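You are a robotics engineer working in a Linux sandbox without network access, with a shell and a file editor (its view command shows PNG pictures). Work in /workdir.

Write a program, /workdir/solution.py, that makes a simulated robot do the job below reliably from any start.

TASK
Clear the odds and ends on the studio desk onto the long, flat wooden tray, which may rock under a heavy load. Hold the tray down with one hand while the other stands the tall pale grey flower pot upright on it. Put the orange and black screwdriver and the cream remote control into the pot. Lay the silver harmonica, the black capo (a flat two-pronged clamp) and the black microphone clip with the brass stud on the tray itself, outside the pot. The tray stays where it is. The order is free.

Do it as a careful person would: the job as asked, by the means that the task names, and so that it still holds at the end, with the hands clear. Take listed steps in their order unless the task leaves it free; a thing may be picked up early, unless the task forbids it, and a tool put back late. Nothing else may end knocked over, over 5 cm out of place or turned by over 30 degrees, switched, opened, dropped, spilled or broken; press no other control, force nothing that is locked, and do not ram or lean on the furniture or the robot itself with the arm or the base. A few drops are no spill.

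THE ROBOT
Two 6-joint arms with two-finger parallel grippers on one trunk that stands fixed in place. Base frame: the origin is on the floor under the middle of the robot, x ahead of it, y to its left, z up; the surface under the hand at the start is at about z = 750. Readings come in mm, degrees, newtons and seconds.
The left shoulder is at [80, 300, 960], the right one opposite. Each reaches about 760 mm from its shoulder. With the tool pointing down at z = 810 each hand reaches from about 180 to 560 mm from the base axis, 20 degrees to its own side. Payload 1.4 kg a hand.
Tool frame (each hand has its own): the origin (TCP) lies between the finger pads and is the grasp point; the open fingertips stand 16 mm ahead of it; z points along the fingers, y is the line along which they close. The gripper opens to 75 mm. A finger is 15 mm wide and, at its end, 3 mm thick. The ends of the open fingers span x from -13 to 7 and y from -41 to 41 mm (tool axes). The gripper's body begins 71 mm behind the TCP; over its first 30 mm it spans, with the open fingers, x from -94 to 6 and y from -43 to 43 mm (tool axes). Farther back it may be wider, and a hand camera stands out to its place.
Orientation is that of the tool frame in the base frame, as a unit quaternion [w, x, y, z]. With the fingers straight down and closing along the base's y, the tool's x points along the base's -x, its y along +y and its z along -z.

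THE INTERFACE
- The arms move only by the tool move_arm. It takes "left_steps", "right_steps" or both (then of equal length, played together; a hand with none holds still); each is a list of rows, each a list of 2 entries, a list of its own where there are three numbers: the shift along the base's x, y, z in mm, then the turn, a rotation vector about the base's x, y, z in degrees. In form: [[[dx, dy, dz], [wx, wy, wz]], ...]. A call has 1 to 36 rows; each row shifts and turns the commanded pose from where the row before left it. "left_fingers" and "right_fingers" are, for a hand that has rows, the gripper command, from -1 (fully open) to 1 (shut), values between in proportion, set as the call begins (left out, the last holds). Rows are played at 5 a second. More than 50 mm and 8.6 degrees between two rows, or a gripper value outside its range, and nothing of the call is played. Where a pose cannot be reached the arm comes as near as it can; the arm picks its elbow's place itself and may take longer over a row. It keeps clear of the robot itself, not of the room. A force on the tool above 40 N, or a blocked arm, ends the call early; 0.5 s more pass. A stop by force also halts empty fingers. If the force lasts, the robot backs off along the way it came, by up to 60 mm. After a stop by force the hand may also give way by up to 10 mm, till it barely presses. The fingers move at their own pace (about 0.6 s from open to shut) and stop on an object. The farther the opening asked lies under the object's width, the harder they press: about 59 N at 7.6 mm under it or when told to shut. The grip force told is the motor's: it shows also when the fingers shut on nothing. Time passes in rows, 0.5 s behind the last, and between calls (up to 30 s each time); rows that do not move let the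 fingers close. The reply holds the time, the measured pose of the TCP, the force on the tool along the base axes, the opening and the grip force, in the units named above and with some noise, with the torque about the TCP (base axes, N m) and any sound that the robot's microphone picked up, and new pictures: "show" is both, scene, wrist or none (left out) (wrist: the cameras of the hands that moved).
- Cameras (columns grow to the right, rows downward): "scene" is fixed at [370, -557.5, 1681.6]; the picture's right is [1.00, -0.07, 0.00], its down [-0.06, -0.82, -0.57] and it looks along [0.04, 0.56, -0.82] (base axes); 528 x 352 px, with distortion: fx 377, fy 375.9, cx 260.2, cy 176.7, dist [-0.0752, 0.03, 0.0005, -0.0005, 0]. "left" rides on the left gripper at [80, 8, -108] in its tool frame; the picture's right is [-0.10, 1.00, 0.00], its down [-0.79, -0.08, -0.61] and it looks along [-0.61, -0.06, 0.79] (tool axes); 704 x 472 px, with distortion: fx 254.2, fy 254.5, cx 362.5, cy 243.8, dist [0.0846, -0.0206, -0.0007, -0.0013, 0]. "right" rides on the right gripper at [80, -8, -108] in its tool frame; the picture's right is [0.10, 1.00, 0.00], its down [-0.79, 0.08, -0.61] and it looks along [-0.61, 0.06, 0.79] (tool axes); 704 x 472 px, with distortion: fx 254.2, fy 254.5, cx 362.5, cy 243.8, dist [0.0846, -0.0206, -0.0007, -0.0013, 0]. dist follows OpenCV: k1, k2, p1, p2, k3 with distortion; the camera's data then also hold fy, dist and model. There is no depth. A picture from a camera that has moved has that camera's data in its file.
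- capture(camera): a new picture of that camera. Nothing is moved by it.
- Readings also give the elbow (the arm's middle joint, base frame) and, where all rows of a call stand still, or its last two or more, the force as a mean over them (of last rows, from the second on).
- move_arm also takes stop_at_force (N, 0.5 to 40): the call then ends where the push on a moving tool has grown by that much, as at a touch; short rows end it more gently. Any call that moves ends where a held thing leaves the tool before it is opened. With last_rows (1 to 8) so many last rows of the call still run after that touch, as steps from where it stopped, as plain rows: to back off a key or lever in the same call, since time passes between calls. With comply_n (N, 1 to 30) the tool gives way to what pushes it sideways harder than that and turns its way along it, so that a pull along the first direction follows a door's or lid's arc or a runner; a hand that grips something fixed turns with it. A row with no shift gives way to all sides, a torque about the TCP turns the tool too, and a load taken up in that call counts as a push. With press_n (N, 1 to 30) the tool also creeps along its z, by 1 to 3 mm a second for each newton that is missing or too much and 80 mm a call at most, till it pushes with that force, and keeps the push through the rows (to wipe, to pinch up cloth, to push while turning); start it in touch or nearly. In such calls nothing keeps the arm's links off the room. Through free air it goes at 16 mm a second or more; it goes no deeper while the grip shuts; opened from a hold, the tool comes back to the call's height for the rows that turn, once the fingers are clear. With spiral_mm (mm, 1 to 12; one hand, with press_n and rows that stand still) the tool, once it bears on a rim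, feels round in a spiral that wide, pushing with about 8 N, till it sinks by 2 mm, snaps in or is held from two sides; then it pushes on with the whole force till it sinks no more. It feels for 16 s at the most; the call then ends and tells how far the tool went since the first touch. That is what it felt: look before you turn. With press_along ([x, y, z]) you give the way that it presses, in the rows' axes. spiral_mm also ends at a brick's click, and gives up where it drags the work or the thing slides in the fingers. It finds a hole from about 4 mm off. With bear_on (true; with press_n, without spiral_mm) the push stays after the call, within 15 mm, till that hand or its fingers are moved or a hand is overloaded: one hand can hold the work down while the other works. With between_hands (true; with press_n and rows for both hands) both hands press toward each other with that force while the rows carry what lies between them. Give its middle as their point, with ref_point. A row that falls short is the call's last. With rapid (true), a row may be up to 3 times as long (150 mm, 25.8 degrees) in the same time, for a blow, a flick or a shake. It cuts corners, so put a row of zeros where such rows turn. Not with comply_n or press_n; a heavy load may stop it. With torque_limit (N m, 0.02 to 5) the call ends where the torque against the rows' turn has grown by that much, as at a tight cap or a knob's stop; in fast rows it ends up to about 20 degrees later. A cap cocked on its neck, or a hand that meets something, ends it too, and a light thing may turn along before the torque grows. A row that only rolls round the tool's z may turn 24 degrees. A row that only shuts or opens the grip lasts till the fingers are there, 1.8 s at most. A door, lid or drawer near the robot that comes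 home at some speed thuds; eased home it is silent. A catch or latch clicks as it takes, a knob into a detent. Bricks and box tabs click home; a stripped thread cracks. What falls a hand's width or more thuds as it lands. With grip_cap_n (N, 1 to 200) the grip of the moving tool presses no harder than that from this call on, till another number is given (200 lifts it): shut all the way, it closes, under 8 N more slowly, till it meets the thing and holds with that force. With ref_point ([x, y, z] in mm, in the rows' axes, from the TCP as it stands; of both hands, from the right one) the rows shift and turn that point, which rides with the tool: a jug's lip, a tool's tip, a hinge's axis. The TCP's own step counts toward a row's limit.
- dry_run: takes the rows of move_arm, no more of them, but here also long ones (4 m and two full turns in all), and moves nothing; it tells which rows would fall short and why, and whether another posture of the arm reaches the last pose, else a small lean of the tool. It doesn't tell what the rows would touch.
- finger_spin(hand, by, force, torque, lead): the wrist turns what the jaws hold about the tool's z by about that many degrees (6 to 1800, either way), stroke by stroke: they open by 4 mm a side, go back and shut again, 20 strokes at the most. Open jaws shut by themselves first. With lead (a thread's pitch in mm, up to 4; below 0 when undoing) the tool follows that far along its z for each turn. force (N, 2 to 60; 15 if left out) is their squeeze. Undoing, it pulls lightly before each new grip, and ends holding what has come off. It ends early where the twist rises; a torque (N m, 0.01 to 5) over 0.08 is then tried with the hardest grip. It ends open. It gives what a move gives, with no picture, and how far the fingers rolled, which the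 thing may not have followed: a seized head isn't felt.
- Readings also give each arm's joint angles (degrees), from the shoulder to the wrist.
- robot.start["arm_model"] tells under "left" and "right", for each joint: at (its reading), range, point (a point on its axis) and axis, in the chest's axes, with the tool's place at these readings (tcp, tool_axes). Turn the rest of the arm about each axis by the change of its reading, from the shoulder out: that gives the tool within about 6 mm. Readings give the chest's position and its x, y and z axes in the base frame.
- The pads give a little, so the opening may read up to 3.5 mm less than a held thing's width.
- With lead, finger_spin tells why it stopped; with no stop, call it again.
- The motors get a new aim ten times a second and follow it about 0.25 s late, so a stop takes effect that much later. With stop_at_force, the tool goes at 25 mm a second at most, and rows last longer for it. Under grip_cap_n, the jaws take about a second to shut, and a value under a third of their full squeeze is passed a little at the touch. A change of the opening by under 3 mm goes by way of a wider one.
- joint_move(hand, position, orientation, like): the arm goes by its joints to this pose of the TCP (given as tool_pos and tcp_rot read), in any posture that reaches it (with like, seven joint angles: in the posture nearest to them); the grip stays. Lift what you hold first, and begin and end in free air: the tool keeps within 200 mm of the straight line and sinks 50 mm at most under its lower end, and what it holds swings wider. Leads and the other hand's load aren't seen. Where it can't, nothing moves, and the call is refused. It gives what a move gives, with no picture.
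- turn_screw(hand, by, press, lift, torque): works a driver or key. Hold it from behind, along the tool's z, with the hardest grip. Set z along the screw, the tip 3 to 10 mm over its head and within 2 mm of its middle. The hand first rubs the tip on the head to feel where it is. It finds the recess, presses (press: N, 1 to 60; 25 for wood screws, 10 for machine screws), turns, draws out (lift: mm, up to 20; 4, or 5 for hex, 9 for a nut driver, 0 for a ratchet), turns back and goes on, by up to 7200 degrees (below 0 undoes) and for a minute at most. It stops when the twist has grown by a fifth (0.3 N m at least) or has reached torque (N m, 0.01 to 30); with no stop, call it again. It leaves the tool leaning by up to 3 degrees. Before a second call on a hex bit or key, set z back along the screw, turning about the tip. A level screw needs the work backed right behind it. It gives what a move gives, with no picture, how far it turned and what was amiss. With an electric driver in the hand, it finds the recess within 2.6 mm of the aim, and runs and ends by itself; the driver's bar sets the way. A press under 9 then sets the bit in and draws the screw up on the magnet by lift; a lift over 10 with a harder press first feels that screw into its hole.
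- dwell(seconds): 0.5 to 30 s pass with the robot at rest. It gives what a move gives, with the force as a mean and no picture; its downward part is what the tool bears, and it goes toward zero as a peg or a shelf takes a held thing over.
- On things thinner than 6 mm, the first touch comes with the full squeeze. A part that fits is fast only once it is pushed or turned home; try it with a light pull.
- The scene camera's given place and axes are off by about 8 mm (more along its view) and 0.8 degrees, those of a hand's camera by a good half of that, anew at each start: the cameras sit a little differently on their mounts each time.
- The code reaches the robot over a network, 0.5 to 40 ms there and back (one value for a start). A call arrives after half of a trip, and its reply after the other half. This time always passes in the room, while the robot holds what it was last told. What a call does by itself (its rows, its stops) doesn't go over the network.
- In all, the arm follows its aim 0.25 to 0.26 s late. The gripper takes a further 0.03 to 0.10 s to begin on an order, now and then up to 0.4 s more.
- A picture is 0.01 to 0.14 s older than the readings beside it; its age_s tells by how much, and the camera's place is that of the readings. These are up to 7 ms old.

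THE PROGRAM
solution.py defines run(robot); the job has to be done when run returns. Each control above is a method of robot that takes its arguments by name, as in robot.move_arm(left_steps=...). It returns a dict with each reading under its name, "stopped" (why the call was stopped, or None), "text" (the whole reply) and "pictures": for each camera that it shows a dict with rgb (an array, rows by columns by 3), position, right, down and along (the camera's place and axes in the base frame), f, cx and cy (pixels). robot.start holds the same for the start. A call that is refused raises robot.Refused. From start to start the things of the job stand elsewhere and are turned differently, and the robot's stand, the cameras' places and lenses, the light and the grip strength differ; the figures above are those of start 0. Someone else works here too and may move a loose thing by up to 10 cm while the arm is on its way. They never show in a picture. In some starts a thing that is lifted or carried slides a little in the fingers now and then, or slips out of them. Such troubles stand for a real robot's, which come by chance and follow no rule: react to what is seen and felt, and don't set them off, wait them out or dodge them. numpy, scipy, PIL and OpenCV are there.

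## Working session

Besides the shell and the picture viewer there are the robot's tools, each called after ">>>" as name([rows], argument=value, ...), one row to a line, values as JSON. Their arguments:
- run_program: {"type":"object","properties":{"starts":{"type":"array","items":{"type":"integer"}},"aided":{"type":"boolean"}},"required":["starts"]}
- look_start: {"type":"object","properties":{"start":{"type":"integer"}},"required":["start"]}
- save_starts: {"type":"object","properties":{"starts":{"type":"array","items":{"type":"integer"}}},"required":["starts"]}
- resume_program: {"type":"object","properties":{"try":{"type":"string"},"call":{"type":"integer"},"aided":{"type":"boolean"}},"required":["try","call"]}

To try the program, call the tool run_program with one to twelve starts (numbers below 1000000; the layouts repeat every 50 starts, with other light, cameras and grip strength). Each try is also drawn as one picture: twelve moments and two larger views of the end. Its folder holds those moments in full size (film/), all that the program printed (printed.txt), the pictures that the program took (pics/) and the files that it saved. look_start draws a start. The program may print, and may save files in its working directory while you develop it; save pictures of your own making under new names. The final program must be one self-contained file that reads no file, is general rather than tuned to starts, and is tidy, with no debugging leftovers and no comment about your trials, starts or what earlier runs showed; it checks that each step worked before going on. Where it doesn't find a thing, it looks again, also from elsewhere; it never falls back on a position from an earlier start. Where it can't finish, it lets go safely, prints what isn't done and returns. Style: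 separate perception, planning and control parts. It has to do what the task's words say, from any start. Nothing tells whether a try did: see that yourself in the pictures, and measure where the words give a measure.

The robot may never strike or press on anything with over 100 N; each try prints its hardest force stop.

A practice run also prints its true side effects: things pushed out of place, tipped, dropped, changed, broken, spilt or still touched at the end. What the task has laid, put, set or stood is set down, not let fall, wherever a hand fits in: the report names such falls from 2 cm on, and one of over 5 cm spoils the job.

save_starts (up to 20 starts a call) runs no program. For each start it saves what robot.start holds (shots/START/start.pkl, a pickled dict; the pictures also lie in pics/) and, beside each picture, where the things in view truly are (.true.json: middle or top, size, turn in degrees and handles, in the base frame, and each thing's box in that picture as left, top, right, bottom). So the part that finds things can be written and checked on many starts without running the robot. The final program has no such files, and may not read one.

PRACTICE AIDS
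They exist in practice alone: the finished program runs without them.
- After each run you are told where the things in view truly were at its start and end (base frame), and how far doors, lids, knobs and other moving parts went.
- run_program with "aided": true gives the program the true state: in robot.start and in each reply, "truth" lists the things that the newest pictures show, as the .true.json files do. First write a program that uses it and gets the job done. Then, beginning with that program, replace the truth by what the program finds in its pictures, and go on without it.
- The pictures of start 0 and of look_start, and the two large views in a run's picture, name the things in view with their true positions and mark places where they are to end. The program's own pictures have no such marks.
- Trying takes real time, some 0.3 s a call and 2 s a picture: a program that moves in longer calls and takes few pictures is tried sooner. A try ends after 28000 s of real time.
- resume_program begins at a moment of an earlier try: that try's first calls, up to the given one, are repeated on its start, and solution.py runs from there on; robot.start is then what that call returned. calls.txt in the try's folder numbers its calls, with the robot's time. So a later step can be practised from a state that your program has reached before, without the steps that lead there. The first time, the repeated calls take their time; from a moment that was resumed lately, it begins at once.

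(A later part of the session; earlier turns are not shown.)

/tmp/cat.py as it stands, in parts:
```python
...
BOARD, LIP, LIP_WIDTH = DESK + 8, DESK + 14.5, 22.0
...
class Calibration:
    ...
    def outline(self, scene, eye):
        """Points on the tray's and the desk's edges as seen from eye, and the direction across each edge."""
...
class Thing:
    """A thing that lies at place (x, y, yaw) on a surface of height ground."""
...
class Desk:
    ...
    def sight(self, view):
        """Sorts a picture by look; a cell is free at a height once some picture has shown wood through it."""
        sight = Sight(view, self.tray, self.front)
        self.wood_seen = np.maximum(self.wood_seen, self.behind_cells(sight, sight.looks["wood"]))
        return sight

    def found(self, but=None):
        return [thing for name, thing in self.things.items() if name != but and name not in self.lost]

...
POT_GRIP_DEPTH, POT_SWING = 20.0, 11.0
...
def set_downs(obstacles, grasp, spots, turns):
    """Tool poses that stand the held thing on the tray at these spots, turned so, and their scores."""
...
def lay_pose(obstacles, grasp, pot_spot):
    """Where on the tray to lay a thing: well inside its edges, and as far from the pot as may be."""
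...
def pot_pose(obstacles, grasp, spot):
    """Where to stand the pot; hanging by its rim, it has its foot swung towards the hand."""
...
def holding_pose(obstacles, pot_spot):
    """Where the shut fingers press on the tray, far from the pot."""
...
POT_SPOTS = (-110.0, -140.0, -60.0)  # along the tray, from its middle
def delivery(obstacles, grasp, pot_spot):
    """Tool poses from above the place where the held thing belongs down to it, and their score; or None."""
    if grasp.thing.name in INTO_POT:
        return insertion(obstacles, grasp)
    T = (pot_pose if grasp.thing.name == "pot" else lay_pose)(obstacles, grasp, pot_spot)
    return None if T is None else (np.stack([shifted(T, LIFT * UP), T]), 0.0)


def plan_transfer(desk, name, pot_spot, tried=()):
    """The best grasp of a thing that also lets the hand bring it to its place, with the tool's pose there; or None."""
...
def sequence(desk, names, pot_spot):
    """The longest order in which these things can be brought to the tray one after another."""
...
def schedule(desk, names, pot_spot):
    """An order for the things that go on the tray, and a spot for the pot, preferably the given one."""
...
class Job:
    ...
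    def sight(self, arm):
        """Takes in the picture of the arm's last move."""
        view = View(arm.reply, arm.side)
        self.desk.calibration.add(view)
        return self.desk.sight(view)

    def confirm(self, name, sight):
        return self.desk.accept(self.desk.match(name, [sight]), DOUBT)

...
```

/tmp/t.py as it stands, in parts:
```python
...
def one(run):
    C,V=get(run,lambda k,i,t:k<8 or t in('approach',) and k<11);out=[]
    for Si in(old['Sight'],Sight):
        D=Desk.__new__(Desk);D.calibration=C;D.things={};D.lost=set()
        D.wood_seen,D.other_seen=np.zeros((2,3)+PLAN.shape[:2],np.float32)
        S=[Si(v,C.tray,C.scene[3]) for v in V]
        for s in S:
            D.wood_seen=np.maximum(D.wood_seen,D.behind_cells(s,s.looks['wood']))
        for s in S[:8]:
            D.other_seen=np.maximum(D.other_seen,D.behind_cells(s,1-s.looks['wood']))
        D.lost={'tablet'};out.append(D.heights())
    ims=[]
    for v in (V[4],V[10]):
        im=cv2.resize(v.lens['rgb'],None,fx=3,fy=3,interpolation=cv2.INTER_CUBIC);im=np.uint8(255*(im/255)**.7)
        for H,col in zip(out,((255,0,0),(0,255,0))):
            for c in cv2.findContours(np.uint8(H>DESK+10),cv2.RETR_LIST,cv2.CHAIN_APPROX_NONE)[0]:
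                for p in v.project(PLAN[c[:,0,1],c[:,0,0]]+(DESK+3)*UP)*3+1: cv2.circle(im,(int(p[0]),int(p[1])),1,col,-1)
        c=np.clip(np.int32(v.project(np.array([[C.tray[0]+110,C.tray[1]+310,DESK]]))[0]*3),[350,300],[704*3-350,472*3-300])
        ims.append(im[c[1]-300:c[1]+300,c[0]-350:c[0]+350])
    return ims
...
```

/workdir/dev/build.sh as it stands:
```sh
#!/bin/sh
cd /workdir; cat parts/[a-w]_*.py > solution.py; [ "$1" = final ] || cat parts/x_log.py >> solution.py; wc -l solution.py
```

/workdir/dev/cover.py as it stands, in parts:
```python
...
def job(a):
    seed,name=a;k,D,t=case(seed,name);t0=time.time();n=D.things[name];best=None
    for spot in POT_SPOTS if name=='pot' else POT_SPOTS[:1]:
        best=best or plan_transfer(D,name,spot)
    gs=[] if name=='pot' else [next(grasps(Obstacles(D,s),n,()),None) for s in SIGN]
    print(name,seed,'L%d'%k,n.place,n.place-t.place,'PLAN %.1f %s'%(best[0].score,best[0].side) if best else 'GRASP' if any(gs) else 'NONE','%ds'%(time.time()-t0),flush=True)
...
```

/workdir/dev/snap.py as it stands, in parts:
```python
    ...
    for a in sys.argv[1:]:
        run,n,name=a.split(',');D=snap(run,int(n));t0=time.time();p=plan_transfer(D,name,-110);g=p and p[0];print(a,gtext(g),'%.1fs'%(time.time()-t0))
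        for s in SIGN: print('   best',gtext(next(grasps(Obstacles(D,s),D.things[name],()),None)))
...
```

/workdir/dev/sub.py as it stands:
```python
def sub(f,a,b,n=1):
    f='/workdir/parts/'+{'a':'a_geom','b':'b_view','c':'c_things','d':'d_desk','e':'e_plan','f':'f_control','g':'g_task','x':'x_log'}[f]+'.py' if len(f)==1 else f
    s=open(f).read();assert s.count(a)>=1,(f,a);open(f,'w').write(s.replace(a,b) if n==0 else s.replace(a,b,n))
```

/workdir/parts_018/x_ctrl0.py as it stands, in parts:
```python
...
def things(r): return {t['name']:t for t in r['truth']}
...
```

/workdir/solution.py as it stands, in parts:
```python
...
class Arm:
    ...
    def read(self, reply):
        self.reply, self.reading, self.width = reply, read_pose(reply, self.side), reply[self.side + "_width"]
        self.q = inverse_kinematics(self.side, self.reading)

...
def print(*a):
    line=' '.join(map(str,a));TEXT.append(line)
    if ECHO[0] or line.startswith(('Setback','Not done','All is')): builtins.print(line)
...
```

View /workdir/pics/v.png

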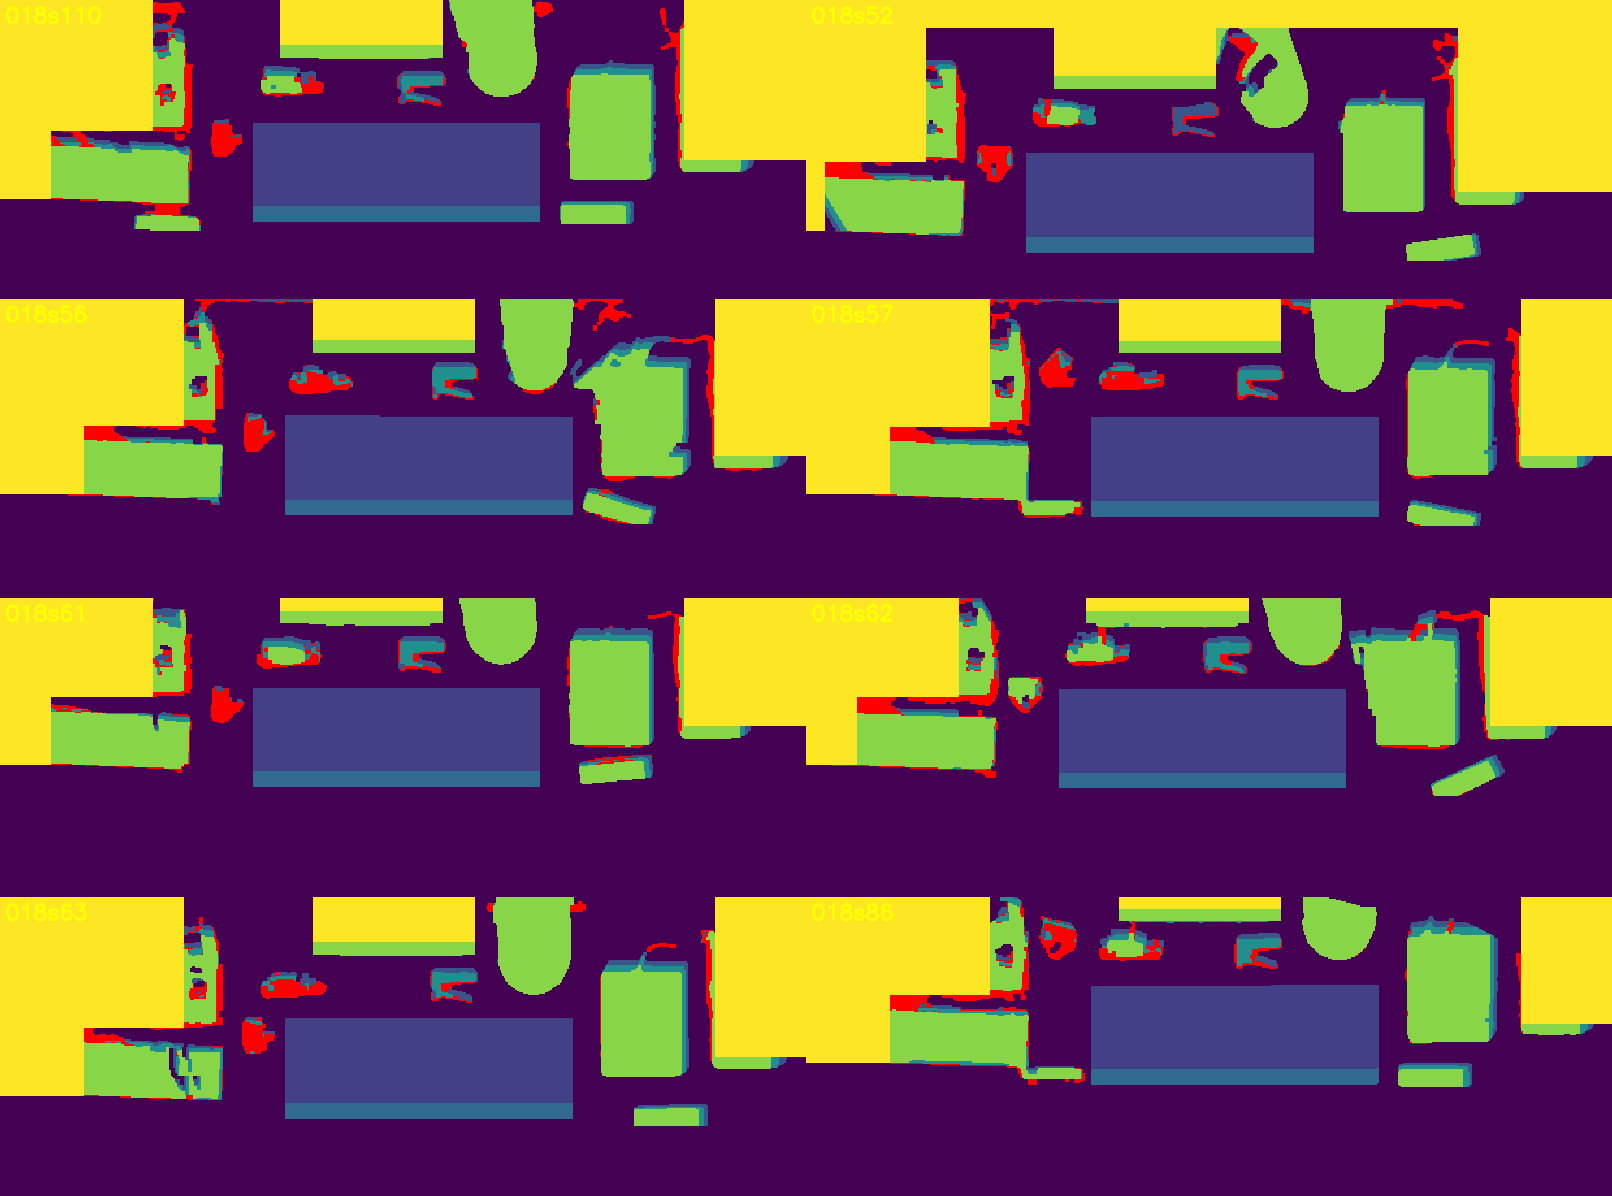

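```bash
cd /workdir/dev && export OMP_NUM_THREADS=1 OPENBLAS_NUM_THREADS=1 && sed -i 's/(V\[4\],V\[10\])/(V[4],V[-1])/' /tmp/t.py && python /tmp/t.py
```

```text
(no output)
```

View /workdir/pics/v.png

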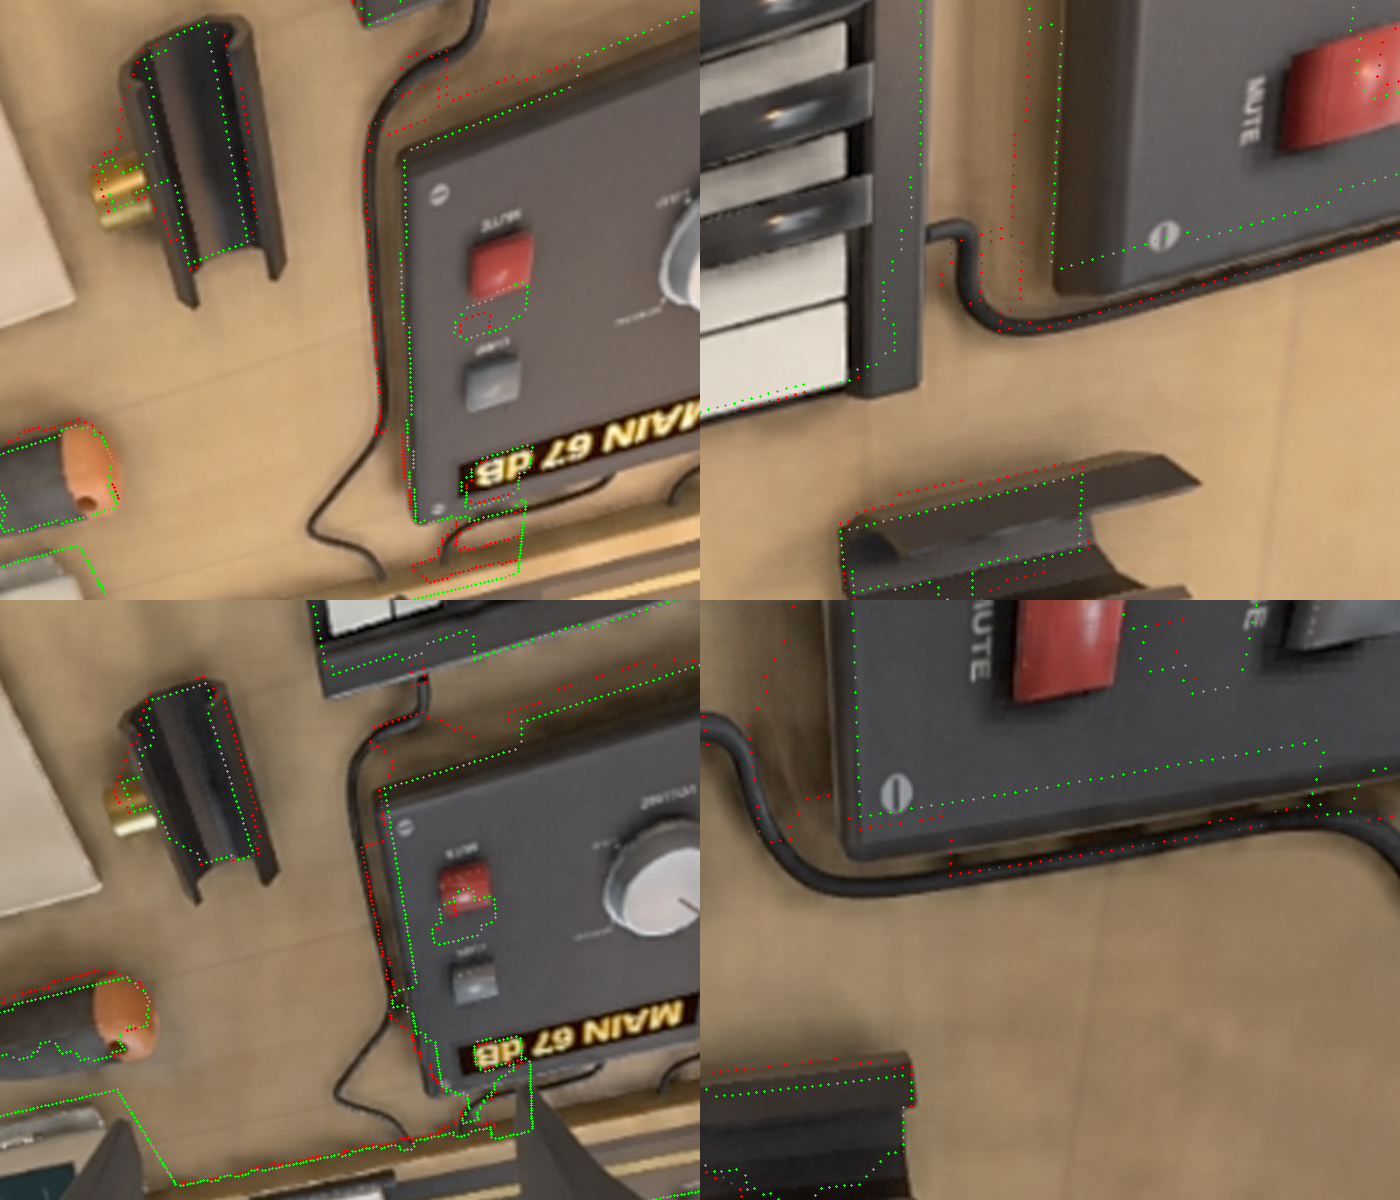

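```bash
cd /workdir/dev && export OMP_NUM_THREADS=1 OPENBLAS_NUM_THREADS=1 && python - <<'E'
from sub import sub
sub('a','import copy\nimport itertools\n','import copy\nimport itertools\nfrom collections import namedtuple\n')
sub('e','def set_downs(obstacles, grasp, spots, turns):','def set_downs(obstacles, grasp, spots, turns, least=1.0):')
sub('e','LIFT, load, BOARD) - abs(turns) / 200','LIFT, load, BOARD, least=least) - abs(turns) / 200')
sub('e','def lay_pose(obstacles, grasp, pot_spot):','def lay_pose(obstacles, grasp, layout):')
sub('e','abs(outline[..., 1] - pot_spot).min(1)','abs(outline[..., 1] - layout.pot_spot).min(1)')
sub('e','set_downs(obstacles, grasp, spots[able], turns[able])','set_downs(obstacles, grasp, spots[able], turns[able], layout.room)')
sub('e','def pot_pose(obstacles, grasp, spot):','def pot_pose(obstacles, grasp, layout):')
sub('e','lip_side, spot, 0] - POT_SWING','lip_side, layout.pot_spot, 0] - POT_SWING')
sub('e','def holding_pose(obstacles, pot_spot):','def holding_pose(obstacles, layout):')
sub('e','abs(y - pot_spot), 280)','abs(y - layout.pot_spot), 280)')
sub('e','''POT_SPOTS = (-110.0, -140.0, -60.0)  # along the tray, from its middle
''','''
# How the tray is filled: the pot's spot along it, from its middle, and the room round each thing laid; the best first.
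Layout = namedtuple("Layout", "pot_spot room")
LAYOUTS = (Layout(-110, 2.2), Layout(-140, 2.2), Layout(-140, 1.0), Layout(-110, 1.0), Layout(-60, 1.0))
''')
sub('e','def delivery(obstacles, grasp, pot_spot):','def delivery(obstacles, grasp, layout):')
sub('e','else lay_pose)(obstacles, grasp, pot_spot)','else lay_pose)(obstacles, grasp, layout)')
sub('e','def plan_transfer(desk, name, pot_spot, tried=()):','def plan_transfer(desk, name, layout, tried=()):')
sub('e','OTHER[side]), pot_spot) if name','OTHER[side]), layout) if name')
sub('e','delivery(rest, grasp, pot_spot)','delivery(rest, grasp, layout)')
sub('e','def sequence(desk, names, pot_spot):','def sequence(desk, names, layout):')
sub('e','plan_transfer(desk, name, pot_spot) if','plan_transfer(desk, name, layout) if')
sub('e','if n != name], pot_spot)','if n != name], layout)')
sub('e','''def schedule(desk, names, pot_spot):
    """An order for the things that go on the tray, and a spot for the pot, preferably the given one."""
    best = [], pot_spot
    for spot in dict.fromkeys((pot_spot,) + POT_SPOTS * ("pot" in names)):
        if len(best[0]) < len(names):
            best = max(best, (sequence(desk, names, spot), spot), key=lambda entry: len(entry[0]))
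    return best
''','''def schedule(desk, names, present):
    """An order for the things that go on the tray, and a layout for them; a pot that stands there keeps its spot."""
    best = [], present
    for layout in dict.fromkeys(layout if "pot" in names else layout._replace(pot_spot=present.pot_spot) for layout in LAYOUTS):
        if len(best[0]) < len(names):
            best = max(best, (sequence(desk, names, layout), layout), key=lambda entry: len(entry[0]))
    return best
''')
sub('g','self.pot_spot, self.holder, self.engaged = POT_SPOTS[0], None, {}','self.layout, self.holder, self.engaged = LAYOUTS[0], None, {}')
sub('g','self.pot_spot','self.layout',0)
sub('c','''        return Thing(self.name, self.parts, place, self.ground if ground is None else ground, self.quality)
''','''        return Thing(self.name, self.parts, place, self.ground if ground is None else ground, self.quality)

    def overlaps(self, other):
        """Whether the two cover a common patch of the ground."""
        outlines = [[cv2.convexHull(np.float32(solid[:, :2])) for solid in thing.solids] for thing in (self, other)]
        return any(cv2.intersectConvexConvex(a, b)[0] > 30 for a, b in itertools.product(*outlines))
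''')
sub('g','''            self.confirm(name, self.sight(arm))

''','''            self.confirm(name, self.sight(arm))
            if any(self.desk.things[name].overlaps(other) for other in self.desk.found(name) if other.name != "pot"):
                self.laid.discard(name)

''')
sub('x',"name,a[0],g and","name,tuple(a[0]),g and")
E
sed -i 's/POT_SPOTS/LAYOUTS/g' cover.py; grep -n "LAYOUTS\|-110" cover.py fake.py snap.py tseq.py; cat cover.py fake.py; sed -i 's/plan_transfer(D,name,-110)/plan_transfer(D,name,LAYOUTS[0])/' snap.py
```

```text
cover.py:7:    spot={'harmonica':(0,185,0),'clip':(12,125,0),'capo':(12,45,0),'pot':(4,-110,0)}
cover.py:17:            to=D.tray[:2]+[0,-110 if name in INTO_POT else 120];p=t.place[:2]+r.random()*(to-t.place[:2])+r.normal(size=2)*50
cover.py:25:    for spot in LAYOUTS if name=='pot' else LAYOUTS[:1]:
snap.py:27:        run,n,name=a.split(',');D=snap(run,int(n));t0=time.time();p=plan_transfer(D,name,-110);g=p and p[0];print(a,gtext(g),'%.1fs'%(time.time()-t0))
# how often a displaced thing has a plan
from world import *
cv2.setNumThreads(1)
def staged(k,name):
    D=layout(k);M=flat_middle(D)
    order=['harmonica','clip','capo','pot','remote','screwdriver']
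    spot={'harmonica':(0,185,0),'clip':(12,125,0),'capo':(12,45,0),'pot':(4,-110,0)}
    for n in order[:order.index(name)]:
        if n in spot: D.things[n]=D.things[n].at(np.r_[apply(M,[[*spot[n][:2],0]])[0,:2],spot[n][2]],BOARD)
        else: del D.things[n]
    return D
def case(seed,name):
    r=np.random.default_rng(seed);k=int(r.integers(50));D=staged(k,name);t=D.things[name];ob=Obstacles(D,'left',None,[name])
    for _ in range(3000):
        a=r.uniform(0,2*np.pi);n=t.at(t.place+np.r_[r.uniform(25,100)*np.array([np.cos(a),np.sin(a)]),r.uniform(-30,30)*(name!='pot')])
        if seed>=1000:
            to=D.tray[:2]+[0,-110 if name in INTO_POT else 120];p=t.place[:2]+r.random()*(to-t.place[:2])+r.normal(size=2)*50
            n=t.at(np.r_[p,r.uniform(0,360)],ground_under(D.tray,p));P=apply(n.pose,outer_points(n))
            if ob.distance(P,BOARD).min()>1 and p[0]>D.front+15 and on_tray(D.tray,p,15): D.things[name]=n;return k,D,t
        P=apply(n.pose,outer_points(n));Q=np.concatenate([P+f*(P[::-1]-P) for f in(0,.2,.4)])
        if ob.distance(Q).min()>3 and P[:,0].min()>D.front-3: D.things[name]=n;return k,D,t
    return k,D,t
def job(a):
    seed,name=a;k,D,t=case(seed,name);t0=time.time();n=D.things[name];best=None
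    for spot in LAYOUTS if name=='pot' else LAYOUTS[:1]:
        best=best or plan_transfer(D,name,spot)
    gs=[] if name=='pot' else [next(grasps(Obstacles(D,s),n,()),None) for s in SIGN]
    print(name,seed,'L%d'%k,n.place,n.place-t.place,'PLAN %.1f %s'%(best[0].score,best[0].side) if best else 'GRASP' if any(gs) else 'NONE','%ds'%(time.time()-t0),flush=True)
if __name__=='__main__':
    from multiprocessing import Pool
    with Pool(2) as p: p.map(job,[(s,n) for n in sys.argv[2:] for s in range(*map(int,sys.argv[1].split(':')))],1)
# kinematic stand-in with perception stubbed, only to catch errors and planning gaps before a try
import sys,pickle,numpy as np,builtins,time
import world
def fake(k,quiet=False,moves=None):
    g={'__name__':'sol'};exec(compile(open('/workdir/solution.py').read(),'/workdir/solution.py','exec'),g)
    for n in('Desk','Thing','SHAPES'): setattr(world,n,g[n])
    D=world.layout(k);C=D.calibration;C.error=lambda s,q:np.zeros(6);start=world.getlog(world.SURVEYS[0])[0][1]
    C.mounts={s:g['View'](start,s).given_mount for s in g['SIGN']};truth=dict(D.things);jobs=[]
    if moves: moves(D,g);truth=dict(D.things)
    class Robot:
        replay=True;Refused=KeyError
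        def __init__(s): s.start=start;s.T={h:g['read_pose'](start,h) for h in g['SIGN']};s.w={h:75 for h in s.T};s.t=0
        def move_arm(s,**a):
            r=dict(start)
            for h in s.T:
                arm=jobs[0].arms[h]
                for u,v in a.get(h+'_steps',[]):
                    assert np.linalg.norm(u)<=50 and np.linalg.norm(v)<=8.6,(u,v)
                    s.T[h]=g['nudged'](s.T[h],np.r_[u,v]);s.t+=.2
                q=g['inverse_kinematics'](h,s.T[h]);q=q+arm.sag(q);T=g['forward_kinematics'](h,q)
                if g['joint_margin'](q)<-5: print('LIMIT',k,h,q)
                if h+'_fingers' in a: s.w[h]=(1-a[h+'_fingers'])*37.5 or getattr(s,'expect',0)*(not getattr(s,'hold',0))
                P=g['apply'](T,np.vstack([g['hand_points'](s.w[h])[0]]+([arm.held.load] if arm.held else [])))
                low=(P[:,2]-np.where(g['on_tray'](C.tray,P),758,750)).min();T[2,3]-=min(low,0)
                x,y,z,w=g['Rotation'].from_matrix(T[:3,:3]).as_quat();r[h+'_tcp_rot']=[w,x,y,z];r[h+'_tool_pos']=T[:3,3];r[h+'_width']=s.w[h]
            r['time_s']=s.t;return r
    R=Robot();J=g['Job'];init=J.__init__
    def hook(s,r): jobs.append(s);init(s,r)
    J.__init__=hook;g['Desk'].note_clutter=lambda s,v:None;J.sight=lambda s,a:True
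    def match(s,n,*a): t=s.things[n];t.quality=.9;return t
    g['Desk'].match=match;g['Desk']=lambda v:D;D.lost=set();D.other_seen=D.other_seen.copy()
    g['pot_contents']=lambda s,p:(float('screwdriver' in D.lost),1+float('remote' in D.lost))
    grip=g['Arm'].grip
    def gr(s,grasp): R.expect=grasp.width;grip(s,grasp);R.expect=0
    g['Arm'].grip=gr
    for t in D.things.values(): t.quality=.9
    lines=[]
    if quiet: g['print']=lambda *a:lines.append(' '.join(map(str,a)))
    t0=time.time();g['run'](R)
    if quiet: print(k,'%ds'%(time.time()-t0),' | '.join(l for l in lines if l.startswith(('Set','Not','All','LIM') if quiet>1 else('plan','Set','Not','All','LIM'))).replace('plan ',''),flush=True)
    return g,jobs[0]
def job(k): fake(int(k),int(sys.argv[1]))
if __name__=='__main__':
    import cv2;cv2.setNumThreads(1)
    from multiprocessing import Pool
    with Pool(2) as p: p.map(job,sys.argv[2:],1)
```

```bash
cd /workdir/dev && export OMP_NUM_THREADS=1 OPENBLAS_NUM_THREADS=1 && ./build.sh && timeout 560 python fake.py 1 10 28 0 4 36 25 2 7 | cut -c1-700
```

```text
1846 solution.py
10 44s harmonica (-110, 2.2) left 0.6 w28 o46 skew0 [366 319 769 y87 l24 t4] 3.5s | clip (-110, 2.2) left 1.8 w55 o75 skew0 [500 248 767 y90 l12 t0] 1.0s | capo (-110, 2.2) right 0.7 w9 o30 skew0 [554 -61 770 y79 l6 t-16] 1.3s | pot (-110, 2.2) right 1.9 w9 o52 skew0 [596 -105 915 y20 l42 t0] 1.0s | remote (-110, 2.2) right 2.2 w34 o49 skew0 [385 -291 767 y90 l12 t0] 6.4s | screwdriver (-110, 2.2) left 2.7 w32 o58 skew0 [580 174 767 y90 l-24 t0] 4.4s | All is done.
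28 53s harmonica (-110, 2.2) left 0.8 w28 o46 skew10 [361 369 769 y-80 l24 t-4] 5.6s | clip (-110, 2.2) left 1.8 w55 o75 skew0 [428 253 767 y91 l12 t0] 1.2s | capo (-110, 2.2) right 0.7 w9 o30 skew0 [554 -61 770 y79 l6 t-16] 1.2s | pot (-110, 2.2) right 1.9 w9 o52 skew0 [596 -105 915 y20 l42 t0] 1.1s | remote (-110, 2.2) right 2.2 w34 o49 skew0 [385 -291 767 y90 l12 t0] 5.7s | screwdriver (-110, 2.2) left 2.7 w32 o58 skew0 [580 174 767 y90 l-24 t0] 5.0s | All is done.
0 42s harmonica (-110, 2.2) left 2.4 w28 o58 skew0 [336 273 768 y-90 l0 t-4] 3.1s | clip (-110, 2.2) left 1.7 w55 o75 skew0 [528 254 766 y-96 l-6 t0] 1.0s | capo (-110, 2.2) left 0.8 w43 o66 skew12 [525 -39 769 y-78 l29 t4] 1.5s | pot (-110, 2.2) right 1.8 w9 o52 skew0 [576 -238 915 y5 l42 t0] 1.1s | remote (-110, 2.2) right 1.7 w34 o60 skew0 [350 -264 771 y87 l17 t-8] 6.7s | screwdriver (-110, 2.2) left 2.7 w32 o58 skew0 [530 174 767 y90 l-24 t0] 2.7s | All is done.
4 40s harmonica (-110, 2.2) left 1.7 w28 o46 skew0 [444 294 768 y-1 l-6 t-4] 2.1s | clip (-110, 2.2) left 1.8 w55 o75 skew0 [550 298 767 y90 l12 t0] 1.0s | capo (-110, 2.2) left 0.3 w9 o30 skew0 [603 -7 772 y79 l-12 t-24] 0.9s | pot (-110, 2.2) right 1.4 w9 o52 skew0 [640 -57 915 y25 l48 t0] 0.8s | remote (-110, 2.2) right 1.4 w34 o49 skew0 [450 -291 771 y-86 l17 t8] 7.8s | screwdriver (-110, 2.2) left 2.3 w32 o58 skew0 [625 223 775 y90 l-17 t-16] 5.6s | All is done.
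36 42s harmonica (-110, 2.2) left 2.4 w28 o58 skew0 [436 223 768 y-90 l0 t-4] 2.9s | clip (-110, 2.2) left 1.3 w52 o75 skew0 [636 217 778 y-100 l0 t20] 0.6s | capo (-110, 2.2) right 0.7 w9 o30 skew0 [604 -112 771 y79 l12 t-16] 1.1s | pot (-110, 2.2) right 1.7 w9 o52 skew0 [658 -287 915 y-10 l42 t0] 0.6s | remote (-110, 2.2) right 2.4 w34 o49 skew0 [435 -326 766 y90 l6 t0] 5.5s | screwdriver (-110, 2.2) left 2.3 w32 o58 skew0 [625 123 775 y90 l-17 t-16] 3.8s | Setback: the screwdriver is caught on the pot's rim | All is done.
25 44s harmonica (-110, 2.2) left 2.1 w28 o58 skew0 [332 223 770 y-90 l6 t8] 2.6s | clip (-110, 2.2) left 1.7 w55 o75 skew0 [405 207 767 y-81 l12 t0] 1.1s | capo (-110, 2.2) right 0.7 w9 o30 skew0 [504 -111 770 y79 l6 t-16] 1.3s | pot (-110, 2.2) right 1.9 w9 o52 skew0 [570 -289 915 y0 l42 t0] 0.9s | remote (-110, 2.2) right 2.1 w34 o49 skew0 [342 -338 768 y75 l6 t-4] 5.6s | screwdriver (-110, 2.2) left 2.7 w32 o58 skew0 [530 124 767 y90 l-24 t0] 6.0s | All is done.
7 31s harmonica (-110, 2.2) left 2.4 w28 o58 skew0 [386 223 768 y-90 l0 t-4] 3.0s | clip (-110, 2.2) left 1.5 w52 o75 skew0 [585 211 775 y-41 l18 t12] 0.7s | capo (-110, 2.2) right 0.7 w9 o30 skew0 [554 -111 770 y79 l6 t-16] 1.3s | pot (-110, 2.2) right 1.9 w9 o52 skew0 [619 -302 915 y0 l42 t0] 0.9s | remote (-110, 2.2) right 2.7 w34 o60 skew0 [380 -342 768 y79 l6 t4] 2.7s | screwdriver (-110, 2.2) left 2.7 w32 o58 skew0 [579 124 769 y90 l-24 t-4] 3.0s | All is done.
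2 63s harmonica (-110, 2.2) left 2.2 w28 o58 skew0 [349 308 770 y6 l5 t8] 1.8s | clip (-110, 2.2) left 2.2 w52 o75 skew0 [460 313 766 y-91 l0 t0] 1.1s | capo (-110, 2.2) right 0.7 w9 o30 skew0 [504 -11 770 y79 l6 t-16] 2.4s | pot (-110, 2.2) right 1.8 w9 o52 skew0 [540 -57 915 y25 l42 t0] 1.1s | remote (-110, 2.2) right 2.7 w34 o60 skew0 [321 -328 769 y-81 l30 t-4] 2.3s | screwdriver (-110, 2.2) left 2.7 w32 o58 skew0 [530 224 767 y90 l-24 t0] 2.9s | All is done.
```

```bash
cd /workdir && rm -rf parts_019 && cp -r parts parts_019
```

```text
(no output)
```

>>> run_program(starts=[78,106,160,54,89,93,94,73,59,91])

```text
start 78: the simulator could not run this start; take another

start 106: the simulator could not run this start; take another

start 160: the simulator could not run this start; take another

start 54: the simulator could not run this start; take another

start 89: the simulator could not run this start; take another

start 93: the simulator could not run this start; take another

start 94: the simulator could not run this start; take another

start 73: the simulator could not run this start; take another

start 59: the simulator could not run this start; take another

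start 91: the simulator could not run this start; take another
```

```bash
cd /workdir; df -h /workdir /tmp; free -m; du -sh runs cache shots pics; ls runs | tail -12; ps aux --sort=-rss | head -8 | cut -c1-160; python -c "import ast;ast.parse(open('solution.py').read());print('parses')"
```

```text
Filesystem      Size  Used Avail Use% Mounted on
/dev/vda        252G  2.9G   79G   4% /
/dev/vda        252G  2.9G   79G   4% /
               total        used        free      shared  buff/cache   available
Mem:            3987         339        3463          13         404        3647
Swap:              0           0           0
705M	runs
21M	cache
179M	shots
17M	pics
017_start58
017_start60
017_start75
017_start86
018_start110
018_start52
018_start56
018_start57
018_start61
018_start62
018_start63
018_start86
USER       PID %CPU %MEM    VSZ   RSS TTY      STAT START   TIME COMMAND
root         1  0.3  0.3  68736 13588 ?        S<Ll 16:45   1:11 /process_api --firecracker-init --addr 0.0.0.0:2024 --max-ws-buffer-size 32768 --block-local-co
agent      797  0.0  0.1   5988  5012 ?        Ss   16:46   0:01 bash /dev/fd/3
agent     6444  0.0  0.1   7112  4224 ?        R    22:05   0:00 ps aux --sort=-rss
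agent     6446  0.0  0.0   7696  3400 ?        S    22:05   0:00 cut -c1-160
agent     6445  0.0  0.0   7696  3292 ?        S    22:05   0:00 head -8
agent     6435  0.0  0.0   5988  3276 ?        S    22:05   0:00 bash /dev/fd/3
parses
```

>>> run_program(starts=[128])

```text
start 128: the program ran to its end; ended at 354 s after 118 calls; force stops 0; side effects: none; picture: runs/020_start128/film.png
truly, at the start (base frame, mm): capo middle [574.0, -48.0, 756.0], turned -90.0 degrees; keyboard tray middle [450.0, -10.0, 757.0], turned -90.0 degrees; flower pot middle [620.0, -170.0, 843.0], turned -90.0 degrees; cross screwdriver middle [580.0, 100.0, 765.0], turned -90.0 degrees; remote control middle [385.0, -315.0, 755.0], turned 0.0 degrees; harmonica middle [362.0, 348.0, 760.0], turned 90.0 degrees; microphone clip middle [428.0, 257.0, 765.0], turned -89.0 degrees; fifth c mini keyboard key middle [431.0, 320.0, 767.0], turned to -0.0 degrees (shut 0.0, open 3.0); fourth b mini keyboard key middle [429.0, 338.0, 767.0], turned to -0.0 degrees (shut 0.0, open 3.0); stop key middle [471.0, -323.0, 779.0], slid to -0.0 (shut 0.0, open 3.0); fourth a sharp mini keyboard key middle [448.0, 347.0, 773.0], turned to -0.0 degrees (shut 0.0, open 3.0); fourth a mini keyboard key middle [426.0, 357.0, 767.0], turned to -0.0 degrees (shut 0.0, open 3.0); fourth g sharp mini keyboard key middle [449.0, 365.0, 773.0], turned to -0.0 degrees (shut 0.0, open 3.0); play key middle [471.0, -351.0, 779.0], slid to -0.0 (shut 0.0, open 3.0); fourth g mini keyboard key middle [426.0, 375.0, 767.0], turned to -0.0 degrees (shut 0.0, open 3.0); fourth f sharp mini keyboard key middle [450.0, 383.0, 773.0], turned to -0.0 degrees (shut 0.0, open 3.0)
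truly, at the end (base frame, mm): capo middle [475.0, 31.0, 764.0], turned -89.0 degrees; keyboard tray middle [450.0, -10.0, 757.0], turned -90.0 degrees; flower pot middle [470.0, -120.0, 851.0], turned -77.0 degrees; cross screwdriver middle [469.0, -122.0, 863.0], turned 160.0 degrees; remote control middle [472.0, -120.0, 792.0], turned -111.0 degrees; harmonica middle [467.0, 178.0, 768.0], turned -179.0 degrees; microphone clip middle [463.0, 114.0, 773.0], turned -104.0 degrees; fourth a mini keyboard key middle [426.0, 357.0, 767.0], turned to -0.0 degrees (shut 0.0, open 3.0); fourth b mini keyboard key middle [429.0, 338.0, 767.0], turned to -0.0 degrees (shut 0.0, open 3.0); fifth c mini keyboard key middle [431.0, 320.0, 767.0], turned to -0.0 degrees (shut 0.0, open 3.0); fourth g mini keyboard key middle [426.0, 375.0, 767.0], turned to -0.0 degrees (shut 0.0, open 3.0); fourth a sharp mini keyboard key middle [448.0, 347.0, 773.0], turned to -0.0 degrees (shut 0.0, open 3.0); fourth f mini keyboard key middle [431.0, 394.0, 767.0], turned to -0.0 degrees (shut 0.0, open 3.0); fourth g sharp mini keyboard key middle [449.0, 365.0, 773.0], turned to -0.0 degrees (shut 0.0, open 3.0); fourth f sharp mini keyboard key middle [450.0, 383.0, 773.0], turned to -0.0 degrees (shut 0.0, open 3.0); fourth e mini keyboard key middle [431.0, 409.0, 767.0], turned to -0.0 degrees (shut 0.0, open 3.0)
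truly, parts that move: fifth c mini keyboard key turns from 0 (shut) to 3 (open) degrees: -0 at the start, -0 to -0 on the way, -0 at the end; fourth b mini keyboard key turns from 0 (shut) to 3 (open) degrees: -0 at the start, -0 to -0 on the way, -0 at the end; stop key slides from 0 (shut) to 3 (open) mm: -0 at the start, -0 to -0 on the way, -0 at the end; fourth a sharp mini keyboard key turns from 0 (shut) to 3 (open) degrees: -0 at the start, -0 to -0 on the way, -0 at the end; fourth a mini keyboard key turns from 0 (shut) to 3 (open) degrees: -0 at the start, -0 to -0 on the way, -0 at the end; fourth g sharp mini keyboard key turns from 0 (shut) to 3 (open) degrees: -0 at the start, -0 to -0 on the way, -0 at the end; play key slides from 0 (shut) to 3 (open) mm: -0 at the start, -0 to -0 on the way, -0 at the end; fourth g mini keyboard key turns from 0 (shut) to 3 (open) degrees: -0 at the start, -0 to -0 on the way, -0 at the end
All is done.
```

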